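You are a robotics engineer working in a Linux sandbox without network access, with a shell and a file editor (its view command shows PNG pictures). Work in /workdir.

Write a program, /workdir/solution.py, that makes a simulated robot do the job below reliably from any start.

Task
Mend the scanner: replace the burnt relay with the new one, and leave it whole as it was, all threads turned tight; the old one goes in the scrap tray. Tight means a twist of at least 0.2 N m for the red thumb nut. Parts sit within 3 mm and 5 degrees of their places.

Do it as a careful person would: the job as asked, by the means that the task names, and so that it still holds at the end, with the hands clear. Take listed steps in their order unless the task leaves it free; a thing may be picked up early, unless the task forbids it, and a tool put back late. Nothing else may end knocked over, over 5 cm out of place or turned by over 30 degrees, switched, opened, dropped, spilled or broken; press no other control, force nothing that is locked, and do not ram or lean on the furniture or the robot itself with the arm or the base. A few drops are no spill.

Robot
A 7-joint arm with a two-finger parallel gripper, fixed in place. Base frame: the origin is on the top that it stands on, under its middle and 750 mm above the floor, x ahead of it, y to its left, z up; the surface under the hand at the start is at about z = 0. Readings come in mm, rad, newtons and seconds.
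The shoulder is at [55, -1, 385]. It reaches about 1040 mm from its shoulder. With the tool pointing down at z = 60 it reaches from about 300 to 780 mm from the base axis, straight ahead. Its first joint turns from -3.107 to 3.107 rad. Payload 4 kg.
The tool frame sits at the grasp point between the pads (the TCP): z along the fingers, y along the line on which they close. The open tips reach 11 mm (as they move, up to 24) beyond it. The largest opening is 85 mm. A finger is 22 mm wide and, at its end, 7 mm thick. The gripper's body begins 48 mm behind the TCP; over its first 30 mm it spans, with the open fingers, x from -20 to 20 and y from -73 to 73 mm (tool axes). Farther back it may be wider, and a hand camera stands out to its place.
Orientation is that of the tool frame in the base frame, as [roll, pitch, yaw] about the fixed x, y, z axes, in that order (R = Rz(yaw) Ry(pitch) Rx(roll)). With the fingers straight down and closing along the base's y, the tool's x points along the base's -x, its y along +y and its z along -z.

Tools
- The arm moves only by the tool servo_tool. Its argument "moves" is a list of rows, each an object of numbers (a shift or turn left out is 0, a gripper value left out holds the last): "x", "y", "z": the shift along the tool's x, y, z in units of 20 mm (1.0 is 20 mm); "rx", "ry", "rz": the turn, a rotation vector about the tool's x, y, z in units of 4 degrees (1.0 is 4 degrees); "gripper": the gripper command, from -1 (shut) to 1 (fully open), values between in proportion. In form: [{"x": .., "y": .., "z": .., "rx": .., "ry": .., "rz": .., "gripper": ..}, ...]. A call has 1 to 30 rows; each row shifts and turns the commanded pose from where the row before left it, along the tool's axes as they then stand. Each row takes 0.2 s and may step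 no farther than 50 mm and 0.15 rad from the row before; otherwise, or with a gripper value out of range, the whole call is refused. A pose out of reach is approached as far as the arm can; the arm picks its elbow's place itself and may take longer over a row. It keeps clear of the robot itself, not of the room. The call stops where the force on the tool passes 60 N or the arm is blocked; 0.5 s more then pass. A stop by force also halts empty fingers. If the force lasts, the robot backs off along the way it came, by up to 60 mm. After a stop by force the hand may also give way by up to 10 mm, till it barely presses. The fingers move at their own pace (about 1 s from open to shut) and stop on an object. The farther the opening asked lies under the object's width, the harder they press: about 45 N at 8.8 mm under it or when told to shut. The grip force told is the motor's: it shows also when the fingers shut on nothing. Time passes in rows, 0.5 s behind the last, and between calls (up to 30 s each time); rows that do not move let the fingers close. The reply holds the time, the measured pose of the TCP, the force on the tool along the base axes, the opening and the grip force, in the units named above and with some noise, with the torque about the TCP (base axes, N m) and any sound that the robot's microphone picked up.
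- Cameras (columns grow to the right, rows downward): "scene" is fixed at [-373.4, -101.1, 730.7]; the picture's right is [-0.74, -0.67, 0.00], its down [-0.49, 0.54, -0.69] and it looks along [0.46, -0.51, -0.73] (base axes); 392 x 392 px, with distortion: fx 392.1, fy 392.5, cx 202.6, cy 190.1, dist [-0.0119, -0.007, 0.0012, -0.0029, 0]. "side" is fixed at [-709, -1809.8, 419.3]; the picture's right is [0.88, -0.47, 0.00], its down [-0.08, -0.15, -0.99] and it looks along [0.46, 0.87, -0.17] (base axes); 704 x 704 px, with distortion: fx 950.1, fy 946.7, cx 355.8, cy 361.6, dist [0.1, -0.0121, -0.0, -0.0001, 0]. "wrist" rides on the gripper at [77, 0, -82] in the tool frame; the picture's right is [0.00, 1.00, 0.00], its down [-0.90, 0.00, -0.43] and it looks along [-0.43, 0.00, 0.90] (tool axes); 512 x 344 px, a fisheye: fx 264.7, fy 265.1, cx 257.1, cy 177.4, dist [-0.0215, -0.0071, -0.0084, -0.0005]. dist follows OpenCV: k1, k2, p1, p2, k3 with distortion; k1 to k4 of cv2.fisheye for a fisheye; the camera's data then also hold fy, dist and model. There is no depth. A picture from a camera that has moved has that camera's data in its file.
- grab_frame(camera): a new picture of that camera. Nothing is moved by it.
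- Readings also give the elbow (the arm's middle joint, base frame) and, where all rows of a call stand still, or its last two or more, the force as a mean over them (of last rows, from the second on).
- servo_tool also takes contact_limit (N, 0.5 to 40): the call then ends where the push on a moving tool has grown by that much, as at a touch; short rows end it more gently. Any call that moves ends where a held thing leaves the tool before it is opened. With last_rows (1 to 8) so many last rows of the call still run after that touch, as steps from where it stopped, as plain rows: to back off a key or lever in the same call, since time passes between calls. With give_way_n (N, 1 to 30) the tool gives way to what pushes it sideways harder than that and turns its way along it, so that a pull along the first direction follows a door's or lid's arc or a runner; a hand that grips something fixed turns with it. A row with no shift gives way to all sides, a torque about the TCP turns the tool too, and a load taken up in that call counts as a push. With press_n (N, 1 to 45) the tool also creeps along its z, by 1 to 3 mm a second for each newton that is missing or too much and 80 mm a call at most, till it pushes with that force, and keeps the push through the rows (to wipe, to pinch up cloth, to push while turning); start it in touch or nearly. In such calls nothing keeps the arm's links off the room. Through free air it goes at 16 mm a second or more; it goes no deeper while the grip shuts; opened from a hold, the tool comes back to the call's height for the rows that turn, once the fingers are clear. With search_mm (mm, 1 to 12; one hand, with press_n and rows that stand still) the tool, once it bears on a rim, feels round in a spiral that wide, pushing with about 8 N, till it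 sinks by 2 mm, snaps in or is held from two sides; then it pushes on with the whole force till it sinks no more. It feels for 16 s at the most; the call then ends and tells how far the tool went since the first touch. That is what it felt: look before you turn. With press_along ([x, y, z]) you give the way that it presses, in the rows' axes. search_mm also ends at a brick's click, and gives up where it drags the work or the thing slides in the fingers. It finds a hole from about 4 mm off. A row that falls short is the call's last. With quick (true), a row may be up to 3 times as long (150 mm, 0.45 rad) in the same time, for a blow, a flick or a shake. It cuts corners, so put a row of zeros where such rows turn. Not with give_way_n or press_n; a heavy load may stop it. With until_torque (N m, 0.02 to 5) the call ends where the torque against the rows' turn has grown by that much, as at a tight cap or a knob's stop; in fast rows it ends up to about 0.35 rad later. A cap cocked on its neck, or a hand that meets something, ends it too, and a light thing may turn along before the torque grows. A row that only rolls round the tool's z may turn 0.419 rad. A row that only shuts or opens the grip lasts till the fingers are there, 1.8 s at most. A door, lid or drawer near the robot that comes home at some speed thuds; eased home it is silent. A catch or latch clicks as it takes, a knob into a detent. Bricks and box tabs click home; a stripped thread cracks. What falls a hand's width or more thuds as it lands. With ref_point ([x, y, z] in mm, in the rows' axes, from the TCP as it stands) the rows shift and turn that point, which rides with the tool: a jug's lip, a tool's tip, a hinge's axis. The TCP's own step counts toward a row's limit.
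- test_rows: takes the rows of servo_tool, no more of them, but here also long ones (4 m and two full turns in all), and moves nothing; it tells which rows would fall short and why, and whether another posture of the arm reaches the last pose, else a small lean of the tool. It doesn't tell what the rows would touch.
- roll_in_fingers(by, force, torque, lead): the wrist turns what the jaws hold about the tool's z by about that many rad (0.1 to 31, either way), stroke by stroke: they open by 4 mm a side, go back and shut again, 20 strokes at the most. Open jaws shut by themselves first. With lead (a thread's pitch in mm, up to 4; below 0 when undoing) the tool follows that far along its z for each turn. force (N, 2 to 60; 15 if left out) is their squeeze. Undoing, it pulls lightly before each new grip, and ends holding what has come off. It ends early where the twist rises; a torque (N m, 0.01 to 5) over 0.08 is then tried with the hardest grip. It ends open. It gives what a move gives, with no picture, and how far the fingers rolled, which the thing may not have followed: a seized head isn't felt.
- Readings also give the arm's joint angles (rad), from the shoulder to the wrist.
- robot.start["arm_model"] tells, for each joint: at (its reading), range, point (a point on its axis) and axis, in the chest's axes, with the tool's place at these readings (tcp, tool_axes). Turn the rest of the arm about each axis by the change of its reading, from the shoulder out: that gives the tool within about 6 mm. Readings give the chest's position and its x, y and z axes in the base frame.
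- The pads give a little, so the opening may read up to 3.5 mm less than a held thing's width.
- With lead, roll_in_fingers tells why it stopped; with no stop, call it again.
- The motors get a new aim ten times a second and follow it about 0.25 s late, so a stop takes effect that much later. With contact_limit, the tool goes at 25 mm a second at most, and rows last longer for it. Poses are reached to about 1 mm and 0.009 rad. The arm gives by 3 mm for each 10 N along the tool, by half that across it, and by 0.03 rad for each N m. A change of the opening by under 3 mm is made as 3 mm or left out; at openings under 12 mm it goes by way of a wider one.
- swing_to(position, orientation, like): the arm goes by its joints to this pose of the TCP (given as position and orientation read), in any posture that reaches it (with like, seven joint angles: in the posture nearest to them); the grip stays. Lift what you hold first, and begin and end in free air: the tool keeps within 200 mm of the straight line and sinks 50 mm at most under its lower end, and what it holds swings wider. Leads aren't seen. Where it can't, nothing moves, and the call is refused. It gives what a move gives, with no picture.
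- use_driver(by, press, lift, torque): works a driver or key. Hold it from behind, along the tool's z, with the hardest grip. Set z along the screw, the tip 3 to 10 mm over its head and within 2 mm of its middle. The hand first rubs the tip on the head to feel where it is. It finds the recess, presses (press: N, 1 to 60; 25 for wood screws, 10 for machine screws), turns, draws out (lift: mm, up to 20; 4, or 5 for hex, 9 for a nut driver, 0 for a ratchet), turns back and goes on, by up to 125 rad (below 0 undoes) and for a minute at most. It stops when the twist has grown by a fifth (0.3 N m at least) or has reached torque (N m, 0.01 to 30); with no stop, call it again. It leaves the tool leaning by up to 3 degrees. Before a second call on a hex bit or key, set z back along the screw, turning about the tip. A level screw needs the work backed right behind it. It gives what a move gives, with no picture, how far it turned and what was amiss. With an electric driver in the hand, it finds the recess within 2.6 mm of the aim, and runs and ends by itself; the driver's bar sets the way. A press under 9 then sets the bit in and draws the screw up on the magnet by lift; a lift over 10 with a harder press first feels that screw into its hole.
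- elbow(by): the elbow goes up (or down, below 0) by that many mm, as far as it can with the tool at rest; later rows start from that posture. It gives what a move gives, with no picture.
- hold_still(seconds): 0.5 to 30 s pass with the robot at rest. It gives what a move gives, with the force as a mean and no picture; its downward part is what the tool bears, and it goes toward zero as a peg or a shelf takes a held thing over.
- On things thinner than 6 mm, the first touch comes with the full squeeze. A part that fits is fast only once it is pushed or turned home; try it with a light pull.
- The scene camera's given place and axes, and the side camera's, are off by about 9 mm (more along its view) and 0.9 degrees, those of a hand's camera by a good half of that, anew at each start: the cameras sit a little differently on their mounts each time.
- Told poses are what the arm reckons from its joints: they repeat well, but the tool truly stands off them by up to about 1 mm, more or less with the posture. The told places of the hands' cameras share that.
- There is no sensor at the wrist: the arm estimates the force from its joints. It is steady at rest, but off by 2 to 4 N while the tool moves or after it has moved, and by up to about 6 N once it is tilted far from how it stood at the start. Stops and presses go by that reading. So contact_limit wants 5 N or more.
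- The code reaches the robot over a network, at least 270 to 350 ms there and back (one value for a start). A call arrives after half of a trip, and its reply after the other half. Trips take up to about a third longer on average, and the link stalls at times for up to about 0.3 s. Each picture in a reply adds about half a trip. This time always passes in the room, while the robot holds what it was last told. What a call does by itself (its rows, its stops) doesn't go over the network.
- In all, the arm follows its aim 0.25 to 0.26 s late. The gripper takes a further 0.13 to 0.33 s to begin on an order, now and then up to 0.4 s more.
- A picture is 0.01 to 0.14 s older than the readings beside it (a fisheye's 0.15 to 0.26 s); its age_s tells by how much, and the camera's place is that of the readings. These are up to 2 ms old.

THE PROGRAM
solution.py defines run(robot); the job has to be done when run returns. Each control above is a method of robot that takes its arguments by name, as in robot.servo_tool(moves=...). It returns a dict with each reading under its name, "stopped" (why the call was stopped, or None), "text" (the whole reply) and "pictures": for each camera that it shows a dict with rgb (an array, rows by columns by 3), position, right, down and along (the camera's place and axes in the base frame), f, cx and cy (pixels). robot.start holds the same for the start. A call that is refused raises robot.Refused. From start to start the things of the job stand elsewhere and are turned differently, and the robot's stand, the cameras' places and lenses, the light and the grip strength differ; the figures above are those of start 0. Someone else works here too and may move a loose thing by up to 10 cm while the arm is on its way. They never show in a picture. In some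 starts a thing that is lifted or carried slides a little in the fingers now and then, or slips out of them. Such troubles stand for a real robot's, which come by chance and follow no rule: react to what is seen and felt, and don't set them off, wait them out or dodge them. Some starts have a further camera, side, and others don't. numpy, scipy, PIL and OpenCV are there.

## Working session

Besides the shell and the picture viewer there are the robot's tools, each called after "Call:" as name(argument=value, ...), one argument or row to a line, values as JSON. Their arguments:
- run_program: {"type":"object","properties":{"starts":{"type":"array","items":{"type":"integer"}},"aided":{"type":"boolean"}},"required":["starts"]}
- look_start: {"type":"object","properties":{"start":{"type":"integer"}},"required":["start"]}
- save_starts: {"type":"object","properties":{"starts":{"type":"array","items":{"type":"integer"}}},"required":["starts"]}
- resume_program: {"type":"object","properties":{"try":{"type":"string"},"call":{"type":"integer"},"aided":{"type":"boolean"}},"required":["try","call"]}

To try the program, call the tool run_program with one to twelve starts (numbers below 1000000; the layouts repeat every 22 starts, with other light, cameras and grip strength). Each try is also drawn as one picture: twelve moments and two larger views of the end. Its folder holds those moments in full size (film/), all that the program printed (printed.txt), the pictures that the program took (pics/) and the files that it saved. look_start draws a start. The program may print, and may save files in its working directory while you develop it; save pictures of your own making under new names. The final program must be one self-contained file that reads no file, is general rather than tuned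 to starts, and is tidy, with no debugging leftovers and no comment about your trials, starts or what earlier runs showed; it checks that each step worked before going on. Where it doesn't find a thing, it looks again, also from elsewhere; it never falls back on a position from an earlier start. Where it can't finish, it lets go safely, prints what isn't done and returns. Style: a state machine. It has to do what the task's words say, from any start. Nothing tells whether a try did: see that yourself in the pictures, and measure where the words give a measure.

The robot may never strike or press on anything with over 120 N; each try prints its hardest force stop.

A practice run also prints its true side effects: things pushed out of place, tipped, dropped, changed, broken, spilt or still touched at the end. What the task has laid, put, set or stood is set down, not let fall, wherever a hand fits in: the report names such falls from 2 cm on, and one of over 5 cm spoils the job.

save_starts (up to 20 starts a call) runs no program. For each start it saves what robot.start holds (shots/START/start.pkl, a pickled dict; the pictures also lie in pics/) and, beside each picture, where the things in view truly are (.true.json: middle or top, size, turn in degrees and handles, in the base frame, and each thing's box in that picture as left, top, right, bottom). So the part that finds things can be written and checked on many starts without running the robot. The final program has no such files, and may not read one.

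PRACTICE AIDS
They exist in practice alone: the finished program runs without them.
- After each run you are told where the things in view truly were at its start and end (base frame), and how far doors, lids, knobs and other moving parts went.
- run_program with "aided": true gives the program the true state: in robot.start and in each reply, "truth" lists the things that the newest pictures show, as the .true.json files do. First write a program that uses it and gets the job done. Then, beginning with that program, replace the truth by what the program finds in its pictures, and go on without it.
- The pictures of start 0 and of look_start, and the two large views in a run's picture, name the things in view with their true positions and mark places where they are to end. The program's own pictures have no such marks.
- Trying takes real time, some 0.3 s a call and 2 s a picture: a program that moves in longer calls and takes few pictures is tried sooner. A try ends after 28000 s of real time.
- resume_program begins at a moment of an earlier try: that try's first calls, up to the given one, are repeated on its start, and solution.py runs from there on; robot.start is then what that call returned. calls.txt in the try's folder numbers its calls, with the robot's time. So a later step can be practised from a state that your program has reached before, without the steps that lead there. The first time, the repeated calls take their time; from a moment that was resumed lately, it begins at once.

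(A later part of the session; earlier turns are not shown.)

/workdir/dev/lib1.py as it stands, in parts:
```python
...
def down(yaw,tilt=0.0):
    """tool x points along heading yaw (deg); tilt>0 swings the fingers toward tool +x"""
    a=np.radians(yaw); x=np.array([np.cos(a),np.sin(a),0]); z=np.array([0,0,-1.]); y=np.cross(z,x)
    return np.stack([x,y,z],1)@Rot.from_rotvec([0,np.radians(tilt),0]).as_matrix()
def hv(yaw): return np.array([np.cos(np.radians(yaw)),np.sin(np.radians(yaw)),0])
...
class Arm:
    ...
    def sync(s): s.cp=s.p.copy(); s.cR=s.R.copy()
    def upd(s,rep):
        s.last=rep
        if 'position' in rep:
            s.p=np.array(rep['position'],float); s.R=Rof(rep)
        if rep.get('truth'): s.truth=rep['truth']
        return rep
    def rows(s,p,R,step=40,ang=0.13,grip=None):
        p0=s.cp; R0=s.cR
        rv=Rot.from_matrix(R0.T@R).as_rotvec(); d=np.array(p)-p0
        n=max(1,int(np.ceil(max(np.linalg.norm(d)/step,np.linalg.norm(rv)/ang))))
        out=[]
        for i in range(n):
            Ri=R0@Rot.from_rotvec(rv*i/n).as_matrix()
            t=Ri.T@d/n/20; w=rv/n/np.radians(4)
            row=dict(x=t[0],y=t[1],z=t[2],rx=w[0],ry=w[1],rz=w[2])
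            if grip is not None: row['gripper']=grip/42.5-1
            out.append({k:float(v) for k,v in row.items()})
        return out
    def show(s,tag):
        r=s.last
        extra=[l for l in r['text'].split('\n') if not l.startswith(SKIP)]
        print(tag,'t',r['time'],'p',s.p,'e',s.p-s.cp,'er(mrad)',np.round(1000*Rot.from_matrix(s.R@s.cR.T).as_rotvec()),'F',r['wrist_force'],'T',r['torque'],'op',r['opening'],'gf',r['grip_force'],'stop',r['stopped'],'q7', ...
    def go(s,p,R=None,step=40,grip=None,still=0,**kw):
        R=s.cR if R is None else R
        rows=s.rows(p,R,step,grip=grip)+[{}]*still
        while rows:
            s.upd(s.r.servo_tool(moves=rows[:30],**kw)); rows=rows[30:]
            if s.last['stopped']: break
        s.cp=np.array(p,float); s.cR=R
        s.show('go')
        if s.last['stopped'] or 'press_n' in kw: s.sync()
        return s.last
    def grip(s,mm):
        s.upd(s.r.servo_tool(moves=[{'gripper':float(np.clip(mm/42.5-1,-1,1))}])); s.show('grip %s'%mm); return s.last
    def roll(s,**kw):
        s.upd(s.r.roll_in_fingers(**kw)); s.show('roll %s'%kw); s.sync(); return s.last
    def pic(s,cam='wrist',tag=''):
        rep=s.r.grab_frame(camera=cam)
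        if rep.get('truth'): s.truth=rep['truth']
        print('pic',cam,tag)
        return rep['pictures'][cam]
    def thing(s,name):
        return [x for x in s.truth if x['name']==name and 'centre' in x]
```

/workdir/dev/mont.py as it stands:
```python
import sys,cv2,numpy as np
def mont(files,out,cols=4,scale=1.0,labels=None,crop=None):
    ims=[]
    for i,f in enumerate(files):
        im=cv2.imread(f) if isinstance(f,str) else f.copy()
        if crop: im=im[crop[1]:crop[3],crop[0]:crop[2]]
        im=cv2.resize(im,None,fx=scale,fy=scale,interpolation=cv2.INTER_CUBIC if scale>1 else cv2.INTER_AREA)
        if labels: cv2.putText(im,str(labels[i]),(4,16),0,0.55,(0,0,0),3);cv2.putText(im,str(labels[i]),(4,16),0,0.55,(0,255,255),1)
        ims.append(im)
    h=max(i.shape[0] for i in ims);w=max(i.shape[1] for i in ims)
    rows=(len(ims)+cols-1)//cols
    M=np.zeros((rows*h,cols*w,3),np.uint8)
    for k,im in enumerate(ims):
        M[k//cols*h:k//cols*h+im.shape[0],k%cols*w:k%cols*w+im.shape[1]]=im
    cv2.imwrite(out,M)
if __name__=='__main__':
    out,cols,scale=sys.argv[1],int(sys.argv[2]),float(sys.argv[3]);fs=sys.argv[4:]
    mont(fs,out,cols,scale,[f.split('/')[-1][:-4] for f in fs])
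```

```bash
cd /workdir; cat runs/$(ls runs | tail -1)/printed.txt
```

```text
go t 2.6 p [435.8 230.7 177.3] e [-0.86  0.17  0.25] er(mrad) [-3.  5. -0.] F [-0.5, -0.6, 0.5] T [0.21, -0.1, 0.07] op 85.3 gf 0.2 stop None q7 3.014 []
go t 3.7 p [436.1 230.9 177. ] e [-0.56  0.37 -0.05] er(mrad) [-3.  1. -3.] F [-0.9, 0.8, -0.4] T [-0.01, -0.18, 0.06] op 85.3 gf 0.0 stop None q7 3.011 ['mean force: [-0.92, 0.69, -0.37]']
go t 5.4 p [436.1 230.9 177. ] e [-0.56  0.37 -0.05] er(mrad) [-3.  1. -3.] F [-0.9, 0.7, -0.3] T [-0.01, -0.2, 0.06] op 85.3 gf 0.1 stop None q7 3.011 ['mean force: [-0.94, 0.68, -0.37]']
go t 6.4 p [436.5 230.3 177.2] e [-0.71  0.15  0.1 ] er(mrad) [0. 3. 1.] F [-0.7, -0.4, 0.9] T [0.17, -0.14, 0.02] op 85.3 gf 0.1 stop None q7 3.004 []
   resid [-0.16 -0.23  0.15] [3. 2. 4.]
go t 7.5 p [436.8 230.4 177.5] e [-0.57  0.02  0.55] er(mrad) [3. 4. 5.] F [-1.4, 0.4, -0.6] T [0.07, -0.21, 0.04] op 85.3 gf 0.0 stop None q7 2.988 []
   resid [ 0.14 -0.13  0.45] [2. 1. 4.]
go t 8.6 p [436.9 230.1 177.1] e [-0.32 -0.41  0.61] er(mrad) [-1. -0. -0.] F [-0.5, 0.7, -1.1] T [0.02, -0.09, -0.02] op 85.3 gf 0.1 stop None q7 2.974 []
   resid [ 0.24 -0.43  0.05] [-4. -4. -5.]
go t 11.0 p [442.6 250.8 185.1] e [-11.69 -44.02 -20.23] er(mrad) [    1.    -1. -1023.] F [-1.1, 0.3, 0.5] T [0.01, -0.16, -0.05] op 85.3 gf 0.1 stop None q7 3.061 ['out of reach, approached as far as the arm can: row 5 (row 5: joint 6, 7 at its end (1 is at the shoulder); short by 6.0 mm and 0.122 rad)']
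go t 12.1 p [442.5 251.  185.3] e [-11.79 -43.82 -20.03] er(mrad) [    1.    -4. -1023.] F [-1.2, 0.2, 0.5] T [0.0, -0.19, -0.07] op 85.3 gf 0.0 stop None q7 3.06 ['mean force: [-1.14, 0.21, 0.56]']
go t 13.7 p [442.5 251.  185.3] e [-11.79 -43.82 -20.03] er(mrad) [    1.    -4. -1023.] F [-1.1, 0.3, 0.6] T [-0.02, -0.18, -0.02] op 85.3 gf 0.0 stop None q7 3.06 ['mean force: [-1.12, 0.19, 0.55]']
go t 14.8 p [442.5 251.  185.3] e [-23.57 -87.65 -40.06] er(mrad) [    2.    -7. -2047.] F [-1.1, 0.1, 0.7] T [0.03, -0.15, -0.04] op 85.3 gf 0.0 stop None q7 3.06 ['out of reach, approached as far as the arm can: row 1 (row 1: joint 6, 7 at its end (1 is at the shoulder); short by 6.0 mm and 0.122 rad)']
   resid [-11.79 -43.82 -20.03] [    1.    -4. -1023.]
go t 15.9 p [442.5 251.  185.3] e [ -35.36 -131.47  -60.1 ] er(mrad) [    3.   -11. -3070.] F [-1.1, 0.2, 0.6] T [0.02, -0.14, -0.05] op 85.3 gf 0.1 stop None q7 3.06 ['out of reach, approached as far as the arm can: row 1 (row 1: joint 6, 7 at its end (1 is at the shoulder); short by 6.0 mm and 0.122 rad)']
   resid [-11.79 -43.82 -20.03] [    1.    -4. -1023.]
go t 16.9 p [442.5 251.  185.3] e [ -47.15 -175.29  -80.13] er(mrad) [  -2.    8. 2190.] F [-1.2, 0.3, 0.6] T [-0.01, -0.18, -0.04] op 85.3 gf 0.1 stop None q7 3.06 ['out of reach, approached as far as the arm can: row 1 (row 1: joint 6, 7 at its end (1 is at the shoulder); short by 6.0 mm and 0.122 rad)']
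   resid [-11.79 -43.82 -20.03] [    1.    -4. -1023.]
go t 18.1 p [442.5 251.  185.3] e [ 15.18 -46.06 -30.49] er(mrad) [ -2.  -3. 499.] F [-1.1, 0.3, 0.6] T [-0.01, -0.17, -0.04] op 85.3 gf 0.1 stop None q7 3.06 ['out of reach, approached as far as the arm can: row 1 (row 1: joint 6, 7 at its end (1 is at the shoulder); short by 11.0 mm and 0.122 rad)']
go t 19.1 p [442.5 251.  185.3] e [ 15.18 -46.06 -30.49] er(mrad) [ -2.  -3. 499.] F [-1.2, 0.2, 0.6] T [0.01, -0.18, -0.04] op 85.3 gf 0.0 stop None q7 3.06 ['mean force: [-1.17, 0.18, 0.51]']
go t 20.8 p [442.5 251.  185.3] e [ 15.18 -46.06 -30.49] er(mrad) [ -2.  -3. 499.] F [-1.2, 0.1, 0.4] T [0.01, -0.18, -0.04] op 85.3 gf 0.1 stop None q7 3.06 ['mean force: [-1.13, 0.18, 0.53]']
go t 22.5 p [407.  284.3 216. ] e [ -5.14 -58.81 -30.29] er(mrad) [ -8.  -3. 497.] F [-0.8, 0.5, -0.5] T [0.04, -0.1, 0.01] op 85.3 gf 0.0 stop None q7 2.47 []
   resid [-20.32 -12.76   0.21] [-6. -1. -2.]
go t 23.6 p [418.7 305.5 215.5] e [-13.77 -50.37 -30.58] er(mrad) [ -7.  -1. 498.] F [-1.2, 1.7, 0.2] T [-0.17, -0.22, -0.14] op 85.3 gf 0.1 stop None q7 2.527 []
   resid [-8.62  8.44 -0.29] [-1.  5.  1.]
go t 24.7 p [430.6 301.7 215.7] e [-10.49 -45.72 -30.67] er(mrad) [ -4.   2. 498.] F [-0.8, 0.3, -0.7] T [0.14, -0.13, -0.04] op 85.3 gf 0.1 stop None q7 2.566 []
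   resid [ 3.28  4.64 -0.09] [5. 5. 1.]
go t 26.5 p [468.8 247.7 199.8] e [ 10.1   40.79 -11.68] er(mrad) [ 7.  3. 39.] F [-1.2, 0.4, -1.2] T [0.0, -0.29, 0.05] op 85.3 gf 0.1 stop None q7 3.065 ['out of reach, approached as far as the arm can: row 4 (row 4: joint 7 at its end (1 is at the shoulder); short by 15.0 mm and 0.087 rad)']
go t 27.6 p [468.8 247.8 200.2] e [ 10.1   40.89 -11.28] er(mrad) [ 5.  1. 39.] F [-1.3, 0.3, -1.2] T [0.0, -0.3, 0.05] op 85.3 gf 0.0 stop None q7 3.063 ['mean force: [-1.24, 0.45, -1.19]']
go t 29.3 p [468.8 247.8 200.1] e [ 10.1   40.89 -11.38] er(mrad) [ 5.  1. 39.] F [-1.2, 0.6, -1.3] T [-0.03, -0.29, 0.05] op 85.3 gf 0.1 stop None q7 3.063 ['mean force: [-1.24, 0.46, -1.19]']
go t 30.6 p [460.2 206.6 211.5] e [ 11.6   40.59 -11.37] er(mrad) [ 5. -3. 35.] F [-0.1, 0.2, -0.1] T [0.01, -0.11, -0.03] op 85.3 gf 0.1 stop None q7 3.026 []
   resid [ 1.5  -0.31  0.02] [-0. -5. -3.]
go t 31.8 p [458.8 206.8 211.4] e [ 11.7   40.48 -11.45] er(mrad) [ 3. -2. 39.] F [-1.1, 0.4, 0.4] T [0.0, -0.31, -0.01] op 85.3 gf 0.0 stop None q7 3.039 []
   resid [ 0.1  -0.11 -0.08] [-2.  2.  4.]
go t 32.9 p [458.7 206.8 211.3] e [ 11.7   40.37 -11.63] er(mrad) [-0. -1. 42.] F [-0.6, 0.4, 0.1] T [-0.01, -0.22, 0.03] op 85.3 gf 0.1 stop None q7 3.042 []
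   resid [-0.   -0.11 -0.18] [-3.  1.  3.]
go t 34.0 p [458.7 206.9 211.4] e [ 11.4   40.47 -11.53] er(mrad) [ 1. -1. 42.] F [-0.5, 0.3, 0.0] T [0.01, -0.21, 0.02] op 85.3 gf 0.0 stop None q7 3.042 []
go t 35.1 p [459.6 207.  211.2] e [ 12.    40.57 -11.73] er(mrad) [ 1. -1. 42.] F [-0.4, 0.1, -0.9] T [0.03, -0.21, 0.0] op 85.3 gf 0.0 stop None q7 3.047 []
go t 36.2 p [459.5 207.  211.2] e [ 11.6   40.57 -11.73] er(mrad) [ 1. -1. 42.] F [-0.5, 0.1, -0.7] T [0.02, -0.23, 0.01] op 85.3 gf 0.1 stop None q7 3.046 []
go t 37.2 p [459.5 207.  211.2] e [ 11.3   40.57 -11.73] er(mrad) [ 1. -1. 42.] F [-0.4, 0.1, -0.7] T [0.04, -0.25, 0.01] op 85.3 gf 0.1 stop None q7 3.046 []
go t 38.3 p [460.6 206.9 211.2] e [ 12.1   40.47 -11.73] er(mrad) [ 1. -1. 42.] F [-0.2, 0.4, -0.1] T [0.0, -0.19, -0.01] op 85.3 gf 0.1 stop None q7 3.049 []
go t 39.4 p [460.3 206.9 211.3] e [ 11.5   40.47 -11.63] er(mrad) [ 1. -1. 42.] F [-0.1, 0.3, -0.4] T [0.01, -0.14, -0.01] op 85.3 gf 0.0 stop None q7 3.047 []
go t 40.5 p [460.3 206.9 211.3] e [ 11.8   40.47 -11.63] er(mrad) [ 1. -1. 42.] F [-0.2, 0.4, -0.4] T [0.0, -0.16, 0.0] op 85.3 gf 0.0 stop None q7 3.047 []
go t 41.6 p [460.3 206.9 211.3] e [ 12.1   40.47 -11.63] er(mrad) [ 1. -1. 42.] F [-0.1, 0.4, -0.5] T [-0.02, -0.17, 0.0] op 85.3 gf 0.0 stop None q7 3.047 []
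go t 42.8 p [460.3 206.9 211.3] e [ 12.4   40.47 -11.63] er(mrad) [ 1. -1. 42.] F [-0.1, 0.4, -0.4] T [-0.01, -0.15, -0.01] op 85.3 gf 0.0 stop None q7 3.047 []
go t 43.8 p [459.1 206.8 211.3] e [ 11.5   40.37 -11.63] er(mrad) [ 1. -1. 42.] F [-1.0, 0.6, 0.2] T [-0.03, -0.27, -0.01] op 85.3 gf 0.0 stop None q7 3.044 []
go t 45.0 p [459.2 206.8 211.3] e [ 11.9   40.37 -11.63] er(mrad) [ 1. -1. 42.] F [-0.9, 0.6, 0.1] T [-0.04, -0.26, 0.02] op 85.3 gf 0.0 stop None q7 3.046 []
go t 46.1 p [459.2 206.8 211.3] e [ 12.2   40.37 -11.63] er(mrad) [ 1. -1. 42.] F [-0.9, 0.6, 0.2] T [-0.04, -0.27, 0.01] op 85.3 gf 0.0 stop None q7 3.046 []
go t 48.4 p [330.7 281.4 128.4] e [  8.66  35.61 -11.6 ] er(mrad) [ 2. -1. 33.] F [-0.8, 0.4, 0.6] T [0.14, -0.23, 0.04] op 85.3 gf 0.0 stop None q7 1.71 []
grip 40 t 50.3 p [330.9 281.3 128.6] e [  8.86  35.51 -11.4 ] er(mrad) [ 2. -1. 35.] F [-0.9, 0.6, 0.1] T [0.09, -0.25, 0.05] op 40.0 gf 0.0 stop None q7 1.714 ['mean force: [-0.75, 0.59, 0.17]']
pic wrist 
go t 52.4 p [335.7 276.1 113.2] e [13.66 30.31  1.2 ] er(mrad) [-24. -26.  33.] F [2.1, -15.3, 31.7] T [-0.88, -0.32, -0.15] op 43.5 gf 13.0 stop None q7 1.698 []
pic wrist 
grip 22 t 55.5 p [334.1 279.  118.4] e [12.06 33.21  6.4 ] er(mrad) [-23. -14.  33.] F [-1.6, -0.3, 1.8] T [0.1, -0.22, -0.13] op 22.3 gf 0.4 stop stopped in row 1: the held thing left the tool; the commanded pose is now the measured one q7 1.709 ['mean force: [0.63, -15.2, 39.05]', 'stopped in row 1: the held thing left the tool; the commanded pose is now the measured one']
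pic wrist 
roll {'by': -6.28, 'force': 30, 'torque': 1.0, 'lead': -1.0} t 59.0 p [334.3 279.5 118.8] e [12.26 33.71  6.8 ] er(mrad) [-16. -13.  33.] F [-1.3, 0.8, 1.8] T [0.2, -0.26, -0.08] op 0.0 gf 33.9 stop the jaws are shut, and hold nothing q7 1.71 ['mean force: [-1.34, 0.62, 1.96]', 'fingers rolled: 0.0', 'strokes: 0', 'stopped: the jaws are shut, and hold nothing']
pic wrist 
```

```bash
cd /workdir; python3 - <<'E'
s=open('dev/lib1.py').read()
a=s.index('    def rows('); b=s.index('    def show(')
s=s[:a]+'''    def rows(s,p,R,step=40,ang=0.13,grip=None):
        p=np.array(p,float)
        def split(p,R):
            ax=np.cross([0,0,-1.],R[:,2]); n=np.linalg.norm(ax)
            sw=ax/max(n,1e-9)*np.arctan2(n,-R[2,2])
            x=Rot.from_rotvec(-sw).apply(R[:,0]); az=np.arctan2(p[1],p[0]-60)
            return sw,az+(np.arctan2(x[1],x[0])-az+np.pi)%(2*np.pi)-np.pi
        s0,h0=split(s.cp,s.cR); s1,h1=split(p,R)
        q7=s.last['joint angles'][6]; az=np.arctan2(s.cp[1],s.cp[0]-60)
        if abs(h0-az-q7)>np.pi: h0-=np.sign(h0-az-q7)*2*np.pi
        n=max(1,int(np.ceil(max(np.linalg.norm(p-s.cp)/step,(abs(h1-h0)+np.linalg.norm(s1-s0))/ang))))
        out=[]; Ri=s.cR
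        for i in range(1,n+1):
            f=i/n
            Rn=Rot.from_rotvec(s0+(s1-s0)*f).as_matrix()@down(np.degrees(h0+(h1-h0)*f))
            t=Ri.T@(p-s.cp)/n/20; w=Rot.from_matrix(Ri.T@Rn).as_rotvec()/np.radians(4); Ri=Rn
            row=dict(x=t[0],y=t[1],z=t[2],rx=w[0],ry=w[1],rz=w[2])
            if grip is not None: row['gripper']=grip/42.5-1
            out.append({k:float(v) for k,v in row.items()})
        return out
    def fine(s,p,R=None,n=3,tol=0.3,**kw):
        R=s.cR if R is None else R; p=np.array(p,float)
        s.go(p,R,**kw)
        for i in range(n):
            if np.linalg.norm(s.p-p)<tol: break
            s.go(s.cp+(p-s.p),R)
'''+s[b:]
s=s.replace("if s.last['stopped']: break","if s.last['stopped'] or 'out of reach' in s.last['text']: break")
s=s.replace("if s.last['stopped'] or 'press_n' in kw: s.sync()","if s.last['stopped'] or 'press_n' in kw: s.sync()\n        if 'out of reach' in s.last['text']: raise RuntimeError('reach')")
open('dev/lib1.py','w').write(s)
E
cat > dev/e3.py <<'E'
def run(robot):
    a=Arm(robot)
    sc=a.thing('relay scanner')[0]; c=np.array([395.4,294.8,0]); yaw=33.6
    u=hv(yaw)
    n=c-88*u
    a.go(n+Z*330,down(yaw+270))
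    a.go(n+Z*140,grip=40); a.pic()
    a.fine(n+Z*120); a.pic()
    a.go(n+Z*117,step=15,contact_limit=8); a.pic()
    a.grip(22); a.pic()
    a.roll(by=-6.28,force=30,torque=1.0,lead=-1.0); a.pic()
    a.roll(by=-6.28,force=30,lead=-1.0); a.pic()
    a.roll(by=-6.28,force=30,lead=-1.0); a.pic()
E
cat dev/lib1.py dev/e3.py > solution.py
```

```text
(no output)
```

Call:
run_program(
  starts=[2],
  aided=true,
)

```text
start 2: the program ran to its end; ended at 132 s after 19 calls; force stops 0; side effects: none; picture: runs/005_start2/film.png
truly, at the start (base frame, mm): relay scanner middle [395.0, 295.0, 54.0], turned 34.0 degrees; orange hold-down bar middle [395.0, 295.0, 63.0], turned 34.0 degrees; driver board middle [395.0, 295.0, 81.0], turned 34.0 degrees; shield plate middle [396.0, 295.0, 101.0], turned 34.0 degrees; blue relay middle [351.0, 265.0, 39.0], turned 34.0 degrees; blue relay middle [380.0, 285.0, 39.0], turned 34.0 degrees; new relay middle [602.0, 211.0, 8.0], turned 76.0 degrees; blue relay middle [440.0, 325.0, 39.0], turned 34.0 degrees; red thumb nut middle [322.0, 246.0, 103.0], turned 34.0 degrees; red thumb nut middle [469.0, 343.0, 103.0], turned 34.0 degrees; burnt relay middle [410.0, 305.0, 39.0], turned 34.0 degrees; scrap tray top [569.0, 505.0, 4.0], turned 60.0 degrees; scanner leaflet middle [248.0, 437.0, 133.0], turned 45.0 degrees
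truly, at the end (base frame, mm): relay scanner middle [395.0, 295.0, 54.0], turned 34.0 degrees; orange hold-down bar middle [395.0, 295.0, 63.0], turned 34.0 degrees; driver board middle [395.0, 295.0, 81.0], turned 34.0 degrees; shield plate middle [396.0, 295.0, 101.0], turned 34.0 degrees; blue relay middle [351.0, 265.0, 39.0], turned 34.0 degrees; blue relay middle [380.0, 285.0, 39.0], turned 34.0 degrees; new relay middle [602.0, 211.0, 8.0], turned 76.0 degrees; blue relay middle [440.0, 325.0, 39.0], turned 34.0 degrees; red thumb nut middle [322.0, 246.0, 106.0], turned 33.0 degrees; red thumb nut middle [469.0, 343.0, 103.0], turned 34.0 degrees; burnt relay middle [410.0, 305.0, 39.0], turned 34.0 degrees; scrap tray top [569.0, 505.0, 4.0], turned 60.0 degrees; scanner leaflet middle [248.0, 437.0, 133.0], turned 45.0 degrees; relay holder middle [612.0, 351.0, 8.0], turned 56.0 degrees; scrap tray middle [569.0, 505.0, 15.0], turned 60.0 degrees
go t 8.1 p [321.5 246.5 329.2] e [-0.6  0.4 -0.8] er(mrad) [ 3. -1. -2.] F [-0.7, 0.6, -0.5] T [0.19, -0.11, -0.06] op 85.3 gf 0.0 stop None q7 -1.749 []
go t 10.0 p [321.4 245.7 139.8] e [-0.7 -0.4 -0.2] er(mrad) [0. 7. 0.] F [-0.8, -0.2, 0.5] T [0.1, -0.02, -0.14] op 40.0 gf 0.0 stop None q7 -1.756 []
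pic wrist 
go t 11.7 p [320.6 246.2 119.4] e [-1.5  0.1 -0.6] er(mrad) [0. 7. 0.] F [-0.3, -0.2, 0.6] T [0.16, 0.02, -0.05] op 40.0 gf 0.1 stop None q7 -1.756 []
go t 12.8 p [323.  245.9 119.7] e [-0.61 -0.1  -0.9 ] er(mrad) [1. 5. 0.] F [-1.2, 0.9, -0.3] T [-0.04, -0.12, -0.09] op 40.0 gf 0.0 stop None q7 -1.752 []
go t 13.9 p [321.6 245.9 120.6] e [-1.11 -0.3  -0.3 ] er(mrad) [1. 5. 0.] F [-0.6, 0.8, -0.9] T [-0.05, 0.0, -0.12] op 40.0 gf 0.2 stop None q7 -1.754 []
go t 15.0 p [323.  246.9 119.7] e [-0.21  0.49 -0.6 ] er(mrad) [1. 5. 0.] F [0.1, 0.0, -0.2] T [0.08, 0.1, -0.11] op 40.0 gf 0.1 stop None q7 -1.752 []
pic wrist 
go t 16.7 p [321.7 245.8 116.8] e [-0.4 -0.3 -0.2] er(mrad) [2. 3. 0.] F [0.0, -0.1, 0.3] T [0.19, 0.13, -0.06] op 40.0 gf 0.0 stop None q7 -1.752 []
pic wrist 
grip 22 t 18.9 p [321.4 245.6 118.3] e [-0.7 -0.5  1.3] er(mrad) [1. 2. 0.] F [-1.0, -1.6, 5.2] T [0.07, -0.25, -0.12] op 24.4 gf 17.3 stop None q7 -1.756 ['mean force: [-0.52, -0.87, 3.5]']
pic wrist 
roll {'by': -6.28, 'force': 30, 'torque': 1.0, 'lead': -1.0} t 47.8 p [321.5 245.4 120.2] e [-0.6 -0.7  3.2] er(mrad) [  -6.   -0. 3138.] F [-1.3, 0.6, 0.4] T [-0.01, -0.16, -0.09] op 37.7 gf 0.0 stop None q7 0.506 ['mean force: [-1.29, 0.5, 0.34]', 'fingers rolled: -6.283', 'strokes: 3']
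pic wrist 
roll {'by': -6.28, 'force': 30, 'lead': -1.0} t 89.6 p [321.6 245.5 122.1] e [0.1 0.1 1.9] er(mrad) [-3. -2. -2.] F [-0.9, 1.3, -0.7] T [-0.08, -0.23, 0.03] op 37.7 gf 0.1 stop None q7 0.602 ['mean force: [-0.7, 1.12, -0.51]', 'fingers rolled: -6.283', 'strokes: 4']
pic wrist 
roll {'by': -6.28, 'force': 30, 'lead': -1.0} t 131.7 p [320.9 245.8 123.6] e [-0.7  0.3  1.5] er(mrad) [-0. -9. -7.] F [-1.2, -0.2, 0.3] T [0.15, -0.2, -0.19] op 37.7 gf 0.1 stop None q7 0.628 ['mean force: [-1.16, -0.11, -0.02]', 'fingers rolled: -6.283', 'strokes: 4']
pic wrist
```

```bash
cd /workdir/runs/005_start2/pics; ls; python3 /workdir/dev/mont.py /tmp/a.png 3 1.2 $(ls *wrist.png | tail -n +2)
```

```text
000_scene.json
000_scene.png
000_side.json
000_side.png
000_wrist.json
000_wrist.png
005_wrist.json
005_wrist.png
011_wrist.json
011_wrist.png
013_wrist.json
013_wrist.png
016_wrist.json
016_wrist.png
019_wrist.json
019_wrist.png
022_wrist.json
022_wrist.png
025_wrist.json
025_wrist.png
```

View /tmp/a.png

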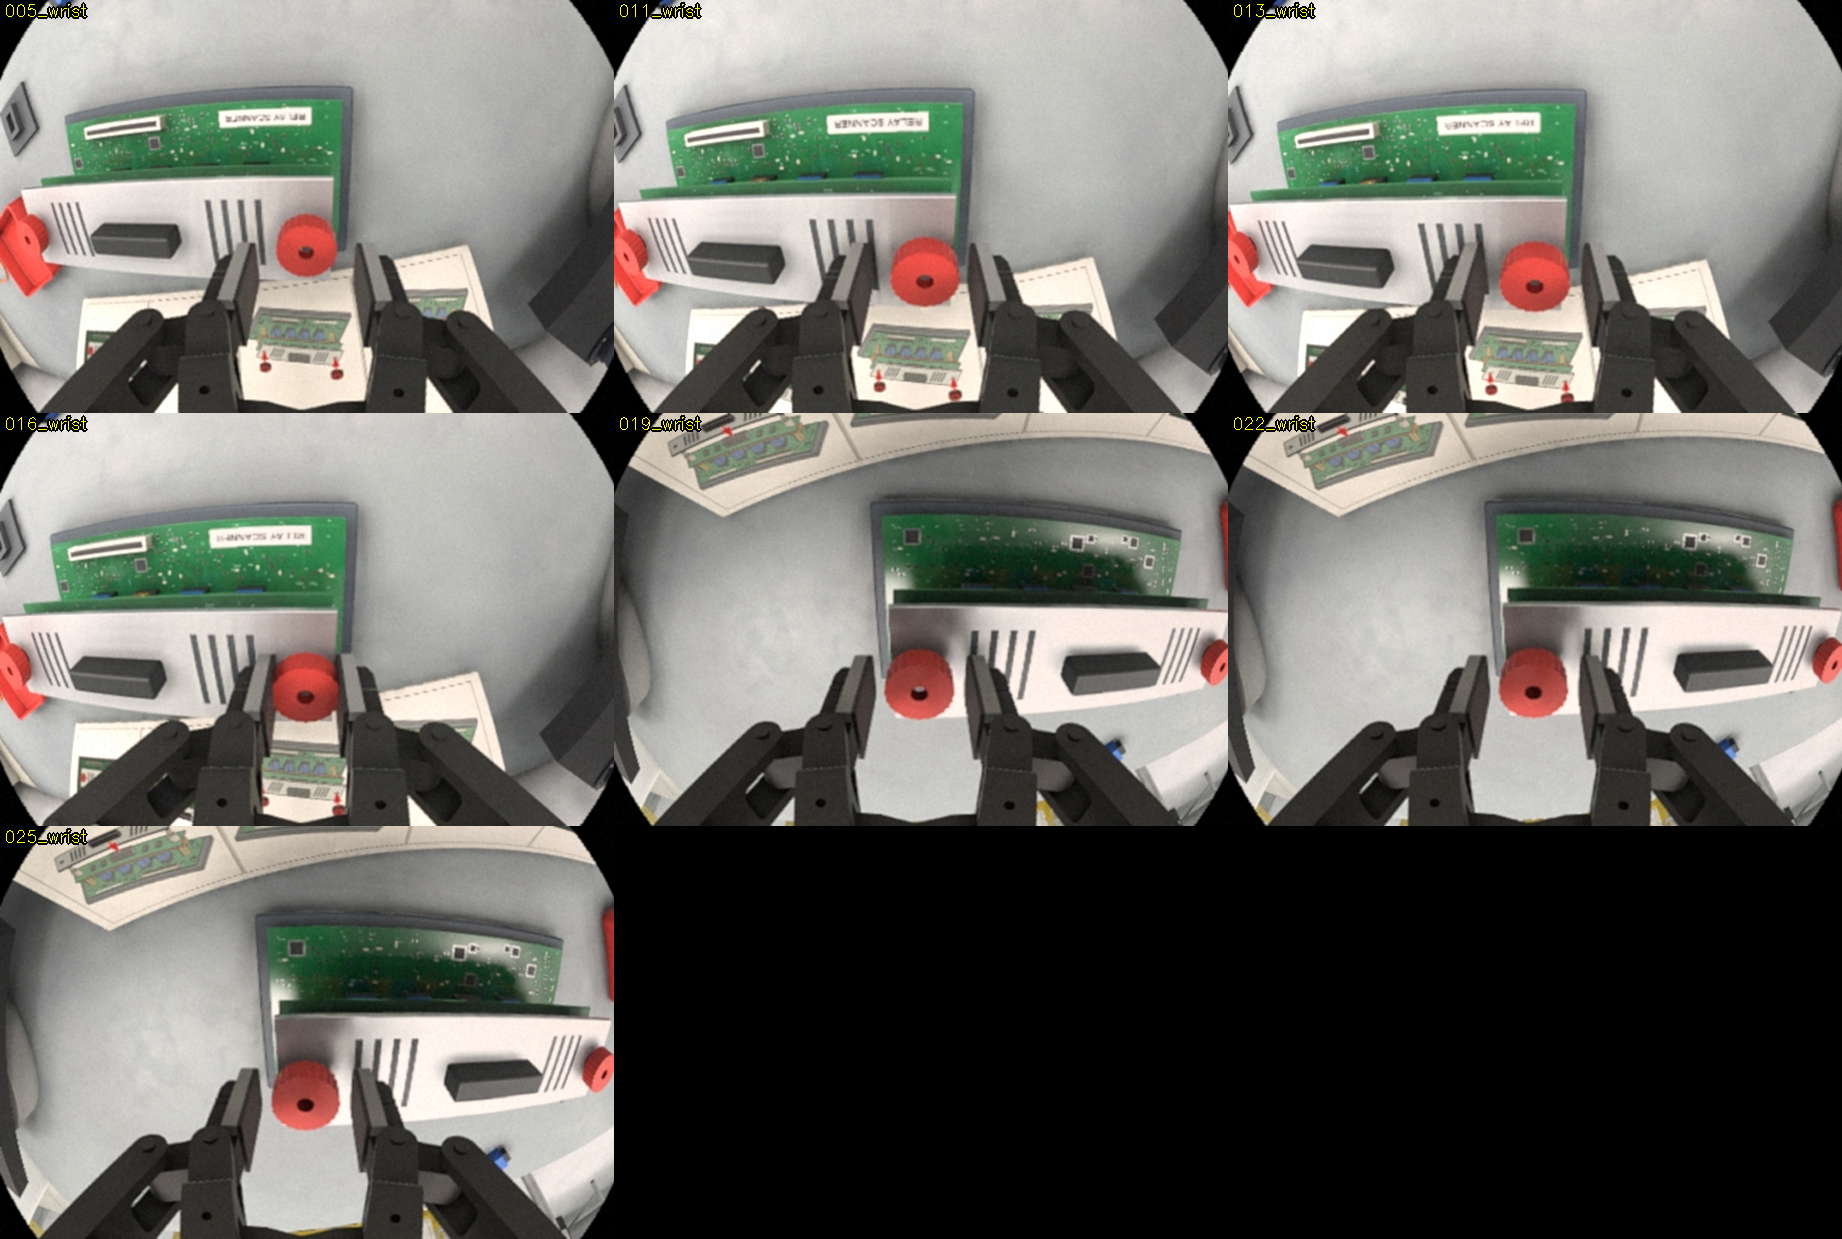

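View /workdir/runs/005_start2/film.png

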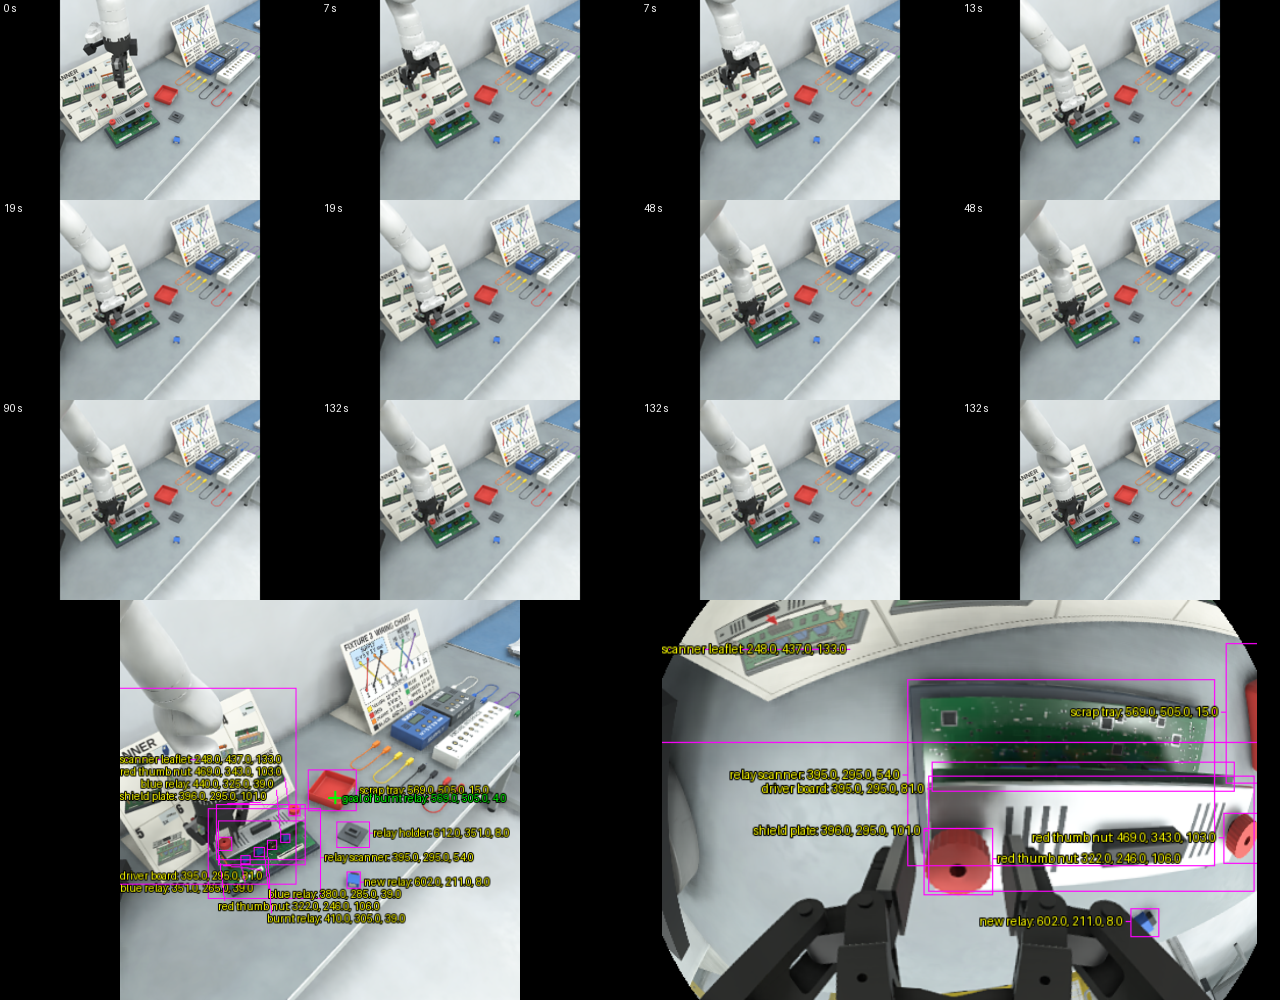

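```bash
cd /workdir; cat > dev/e4.py <<'E'
def run(robot):
    a=Arm(robot)
    c=np.array([395.4,294.8,0]); yaw=33.6
    n=c-88*hv(yaw)
    az=np.degrees(np.arctan2(n[1],n[0]-60))
    z=122.5
    a.go(n+Z*z,down(az-135),grip=33); print(a.last['joint angles'])
    for k in range(14):
        R=a.cR
        a.upd(robot.servo_tool(moves=[{'gripper':18/42.5-1}]+[{'rz':-5.625}]*12)); a.cR=R@Rot.from_rotvec([0,0,-np.radians(270)]).as_matrix(); a.show('stroke'); print(a.last['joint angles'])
        a.go(a.cp+Z*3.75)
        if a.p[2]>a.cp[2]-1.0: 
            print('free?'); a.pic(); break
        a.upd(robot.servo_tool(moves=[{'z':3/20},{'gripper':33/42.5-1}]+[{'rz':5.625}]*12)); a.cR=R; a.cp=a.cp-Z*3; a.show('back')
    a.go(a.cp+Z*20,step=5); a.pic()
E
cat dev/lib1.py dev/e4.py > solution.py
```

```text
(no output)
```

Call:
resume_program(
  try="005_start2",
  call=19,
  aided=true,
)

```text
start 2: the program ran to its end; ended at 159 s after 9 calls; force stops 0; side effects: rs nut0 is still touched; picture: runs/006_start2/film.png
truly, at the start (base frame, mm): relay scanner middle [395.0, 295.0, 54.0], turned 34.0 degrees; orange hold-down bar middle [395.0, 295.0, 63.0], turned 34.0 degrees; driver board middle [395.0, 295.0, 81.0], turned 34.0 degrees; shield plate middle [396.0, 295.0, 101.0], turned 34.0 degrees; blue relay middle [351.0, 265.0, 39.0], turned 34.0 degrees; blue relay middle [380.0, 285.0, 39.0], turned 34.0 degrees; new relay middle [602.0, 211.0, 8.0], turned 76.0 degrees; blue relay middle [440.0, 325.0, 39.0], turned 34.0 degrees; red thumb nut middle [322.0, 246.0, 103.0], turned 34.0 degrees; red thumb nut middle [469.0, 343.0, 103.0], turned 34.0 degrees; burnt relay middle [410.0, 305.0, 39.0], turned 34.0 degrees; scrap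 tray top [569.0, 505.0, 4.0], turned 60.0 degrees; scanner leaflet middle [248.0, 437.0, 133.0], turned 45.0 degrees
truly, at the end (base frame, mm): relay scanner middle [395.0, 293.0, 60.0], turned 34.0 degrees; orange hold-down bar middle [395.0, 294.0, 69.0], turned 34.0 degrees; driver board middle [396.0, 294.0, 87.0], turned 34.0 degrees; shield plate middle [397.0, 295.0, 107.0], turned 34.0 degrees; blue relay middle [350.0, 263.0, 49.0], turned 34.0 degrees; blue relay middle [379.0, 283.0, 46.0], turned 34.0 degrees; new relay middle [602.0, 211.0, 8.0], turned 76.0 degrees; blue relay middle [439.0, 323.0, 42.0], turned 34.0 degrees; red thumb nut middle [325.0, 246.0, 119.0], turned -136.0 degrees; red thumb nut middle [470.0, 344.0, 104.0], turned 34.0 degrees; burnt relay middle [409.0, 303.0, 44.0], turned 34.0 degrees; scrap tray top [569.0, 505.0, 4.0], turned 60.0 degrees; scanner leaflet middle [248.0, 437.0, 133.0], turned 45.0 degrees; relay holder middle [612.0, 351.0, 8.0], turned 56.0 degrees; scrap tray middle [569.0, 505.0, 15.0], turned 60.0 degrees
go t 138.9 p [321.  245.4 123.2] e [-1.1 -0.7  0.7] er(mrad) [-4.  6.  2.] F [-0.6, 0.3, -0.9] T [0.13, -0.1, -0.05] op 33.6 gf 0.0 stop None q7 -1.768 []
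[1.047, 0.651, 0.41, 2.157, -0.592, 0.449, -1.768]
stroke t 143.8 p [321.  246.  124.5] e [-1.1 -0.1  2. ] er(mrad) [ 1. -5. 11.] F [-2.4, 1.9, 2.4] T [0.0, 0.04, -0.08] op 26.1 gf 28.8 stop None q7 1.262 []
[0.106, 0.904, -0.983, 2.131, 1.155, 0.798, 1.262]
go t 144.9 p [321.  246.  124.5] e [-1.1  -0.1  -1.75] er(mrad) [ 0. -4.  5.] F [-0.5, 2.9, -8.6] T [0.06, 0.04, -0.09] op 26.1 gf 28.3 stop None q7 1.262 []
back t 149.8 p [321.2 245.9 124.1] e [-0.9  -0.2   0.85] er(mrad) [-0. -4.  3.] F [-0.7, 0.2, -0.2] T [0.05, -0.08, -0.09] op 32.8 gf 0.0 stop None q7 -1.688 []
stroke t 154.6 p [321.6 245.8 126.6] e [-0.5  -0.3   3.35] er(mrad) [ 4. -2.  9.] F [-1.3, 0.4, 6.4] T [-0.05, 0.01, -0.02] op 26.1 gf 33.0 stop None q7 1.29 []
[0.113, 0.881, -0.958, 2.129, 1.127, 0.773, 1.29]
go t 155.6 p [321.6 245.8 126.7] e [-0.5 -0.3 -0.3] er(mrad) [ 2. -3.  7.] F [0.1, 2.2, -5.7] T [-0.01, -0.1, -0.01] op 26.1 gf 33.3 stop None q7 1.288 []
free?
pic wrist 
go t 157.9 p [323.8 246.3 140.6] e [ 1.7  0.2 -6.4] er(mrad) [-2. -4.  4.] F [6.2, 4.0, -23.8] T [-0.02, -0.26, -0.17] op 24.9 gf 30.0 stop None q7 1.33 []
pic wrist
```

```bash
cd /workdir; cat runs/$(ls runs | tail -1)/printed.txt
```

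```text
go t 138.9 p [321.  245.4 123.2] e [-1.1 -0.7  0.7] er(mrad) [-4.  6.  2.] F [-0.6, 0.3, -0.9] T [0.13, -0.1, -0.05] op 33.6 gf 0.0 stop None q7 -1.768 []
[1.047, 0.651, 0.41, 2.157, -0.592, 0.449, -1.768]
stroke t 143.8 p [321.  246.  124.5] e [-1.1 -0.1  2. ] er(mrad) [ 1. -5. 11.] F [-2.4, 1.9, 2.4] T [0.0, 0.04, -0.08] op 26.1 gf 28.8 stop None q7 1.262 []
[0.106, 0.904, -0.983, 2.131, 1.155, 0.798, 1.262]
go t 144.9 p [321.  246.  124.5] e [-1.1  -0.1  -1.75] er(mrad) [ 0. -4.  5.] F [-0.5, 2.9, -8.6] T [0.06, 0.04, -0.09] op 26.1 gf 28.3 stop None q7 1.262 []
back t 149.8 p [321.2 245.9 124.1] e [-0.9  -0.2   0.85] er(mrad) [-0. -4.  3.] F [-0.7, 0.2, -0.2] T [0.05, -0.08, -0.09] op 32.8 gf 0.0 stop None q7 -1.688 []
stroke t 154.6 p [321.6 245.8 126.6] e [-0.5  -0.3   3.35] er(mrad) [ 4. -2.  9.] F [-1.3, 0.4, 6.4] T [-0.05, 0.01, -0.02] op 26.1 gf 33.0 stop None q7 1.29 []
[0.113, 0.881, -0.958, 2.129, 1.127, 0.773, 1.29]
go t 155.6 p [321.6 245.8 126.7] e [-0.5 -0.3 -0.3] er(mrad) [ 2. -3.  7.] F [0.1, 2.2, -5.7] T [-0.01, -0.1, -0.01] op 26.1 gf 33.3 stop None q7 1.288 []
free?
pic wrist 
go t 157.9 p [323.8 246.3 140.6] e [ 1.7  0.2 -6.4] er(mrad) [-2. -4.  4.] F [6.2, 4.0, -23.8] T [-0.02, -0.26, -0.17] op 24.9 gf 30.0 stop None q7 1.33 []
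pic wrist 
```

```bash
cd /workdir; cat > dev/e4.py <<'E'
def run(robot):
    a=Arm(robot)
    c=np.array([395.4,294.8,0]); yaw=33.6
    n=c-88*hv(yaw)
    az=np.degrees(np.arctan2(n[1],n[0]-60))
    z=122.5
    a.go(n+Z*z,down(az-168),grip=33); print(a.last['joint angles'])
    for k in range(14):
        R=a.cR
        a.upd(robot.servo_tool(moves=[{'gripper':20/42.5-1}]+[{'rz':-6,'z':-2/20/14}]*14)); a.cp=a.cp+Z*2; a.cR=R@Rot.from_rotvec([0,0,-np.radians(336)]).as_matrix(); a.show('stroke'); print(a.last['joint angles'],a.last['elbow'])
        z0=a.p[2]
        a.go(a.cp+Z*4)
        if a.p[2]>z0+2.0: 
            print('free?'); a.pic(); break
        a.upd(robot.servo_tool(moves=[{'z':5.07/20},{'gripper':33/42.5-1}]+[{'rz':6}]*14)); a.cR=R; a.cp=a.cp-Z*5.07; a.show('back')
    a.go(a.cp+Z*20,step=5,contact_limit=8); a.pic()
E
cat dev/lib1.py dev/e4.py > solution.py
```

```text
(no output)
```

Call:
resume_program(
  try="005_start2",
  call=19,
  aided=true,
)

```text
start 2: the program ran to its end; ended at 188 s after 16 calls; force stops 0; side effects: rs nut0 is still touched; picture: runs/007_start2/film.png
truly, at the start (base frame, mm): relay scanner middle [395.0, 295.0, 54.0], turned 34.0 degrees; orange hold-down bar middle [395.0, 295.0, 63.0], turned 34.0 degrees; driver board middle [395.0, 295.0, 81.0], turned 34.0 degrees; shield plate middle [396.0, 295.0, 101.0], turned 34.0 degrees; blue relay middle [351.0, 265.0, 39.0], turned 34.0 degrees; blue relay middle [380.0, 285.0, 39.0], turned 34.0 degrees; new relay middle [602.0, 211.0, 8.0], turned 76.0 degrees; blue relay middle [440.0, 325.0, 39.0], turned 34.0 degrees; red thumb nut middle [322.0, 246.0, 103.0], turned 34.0 degrees; red thumb nut middle [469.0, 343.0, 103.0],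 turned 34.0 degrees; burnt relay middle [410.0, 305.0, 39.0], turned 34.0 degrees; scrap tray top [569.0, 505.0, 4.0], turned 60.0 degrees; scanner leaflet middle [248.0, 437.0, 133.0], turned 45.0 degrees
truly, at the end (base frame, mm): relay scanner middle [395.0, 295.0, 54.0], turned 34.0 degrees; orange hold-down bar middle [395.0, 295.0, 63.0], turned 34.0 degrees; driver board middle [395.0, 295.0, 81.0], turned 34.0 degrees; shield plate middle [396.0, 295.0, 101.0], turned 34.0 degrees; blue relay middle [351.0, 265.0, 39.0], turned 34.0 degrees; blue relay middle [380.0, 285.0, 39.0], turned 34.0 degrees; new relay middle [602.0, 211.0, 8.0], turned 76.0 degrees; blue relay middle [440.0, 325.0, 39.0], turned 34.0 degrees; red thumb nut middle [322.0, 246.0, 134.0], turned -61.0 degrees; red thumb nut middle [469.0, 343.0, 103.0], turned 34.0 degrees; burnt relay middle [410.0, 305.0, 39.0], turned 34.0 degrees; scrap tray top [569.0, 505.0, 4.0], turned 60.0 degrees; scanner leaflet middle [248.0, 437.0, 133.0], turned 45.0 degrees; relay holder middle [612.0, 351.0, 8.0], turned 56.0 degrees; scrap tray middle [569.0, 505.0, 15.0], turned 60.0 degrees
go t 140.8 p [321.2 245.6 123.4] e [-0.9 -0.5  0.9] er(mrad) [-1. -3.  0.] F [0.0, 0.3, -0.1] T [0.06, -0.11, -0.11] op 33.6 gf 0.0 stop None q7 -2.171 []
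[1.154, 0.677, 0.562, 2.169, -0.77, 0.499, -2.171]
stroke t 146.7 p [321.2 245.9 125.6] e [-0.9 -0.2  1.1] er(mrad) [ 1. -5.  2.] F [-3.0, -0.1, 1.1] T [0.08, -0.19, -0.16] op 26.7 gf 29.1 stop None q7 1.728 []
[0.017, 1.056, -1.194, 2.128, 1.279, 1.011, 1.728] [423.0, -3.1, 596.9]
go t 147.8 p [321.2 245.9 125.6] e [-0.9 -0.2 -2.9] er(mrad) [ 1. -5. -2.] F [-1.3, 0.7, -8.0] T [0.12, -0.24, -0.17] op 26.7 gf 29.6 stop None q7 1.724 []
back t 153.6 p [321.1 245.8 124.5] e [-1.   -0.3   1.07] er(mrad) [-1. -1. -2.] F [-0.9, -0.5, 0.8] T [0.19, -0.12, 0.0] op 32.8 gf 0.1 stop None q7 -1.88 []
stroke t 159.3 p [321.2 245.7 125.3] e [-0.9  -0.4  -0.13] er(mrad) [ 4. -6.  5.] F [-0.2, -0.5, -0.2] T [0.06, 0.0, -0.06] op 24.9 gf 19.8 stop None q7 1.827 []
[0.096, 0.909, -0.998, 2.131, 1.164, 0.81, 1.827] [388.1, 23.1, 648.1]
go t 160.4 p [321.2 245.7 125.4] e [-0.9  -0.4  -4.03] er(mrad) [ 3. -6.  3.] F [0.9, 1.5, -12.1] T [0.14, -0.06, -0.02] op 24.9 gf 20.4 stop None q7 1.826 []
back t 166.1 p [321.  245.9 124.7] e [-1.1  -0.2   0.34] er(mrad) [ 2. -3. -2.] F [-0.9, 0.7, 0.3] T [-0.05, -0.29, 0.14] op 32.8 gf 0.1 stop None q7 -1.892 []
stroke t 171.7 p [321.5 245.9 125.8] e [-0.6  -0.2  -0.56] er(mrad) [ 2. -3.  0.] F [-1.2, -0.1, 0.8] T [0.21, -0.04, -0.05] op 26.4 gf 25.9 stop None q7 1.841 []
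[0.108, 0.895, -0.974, 2.129, 1.143, 0.791, 1.841] [384.2, 26.8, 652.0]
go t 172.8 p [321.5 245.9 125.8] e [-0.6  -0.2  -4.56] er(mrad) [ 1. -3.  2.] F [0.6, 1.3, -11.2] T [0.25, -0.14, 0.0] op 26.4 gf 26.2 stop None q7 1.843 []
back t 178.3 p [320.6 246.4 124.7] e [-1.5   0.3  -0.59] er(mrad) [ 0. -5. -4.] F [-1.3, 0.0, -1.0] T [0.2, -0.1, 0.03] op 33.1 gf 0.1 stop None q7 -1.866 []
stroke t 183.9 p [321.4 245.4 125.8] e [-0.7  -0.7  -1.49] er(mrad) [1. 1. 2.] F [-0.6, 0.4, 0.1] T [-0.01, -0.15, -0.04] op 24.9 gf 21.5 stop None q7 1.857 []
[0.106, 0.894, -0.97, 2.126, 1.131, 0.787, 1.857] [384.0, 26.1, 653.1]
go t 184.9 p [321.  245.4 130.3] e [-1.1  -0.7  -0.99] er(mrad) [ 0.  3. -2.] F [-0.2, 0.0, 0.2] T [-0.06, -0.12, -0.05] op 24.9 gf 21.0 stop None q7 1.864 []
free?
pic wrist 
go t 187.2 p [321.1 245.7 150.4] e [-1.   -0.4  -0.89] er(mrad) [ 0.  3. -2.] F [-1.2, -0.6, 0.0] T [0.11, -0.32, -0.14] op 24.9 gf 21.0 stop None q7 1.915 []
pic wrist
```

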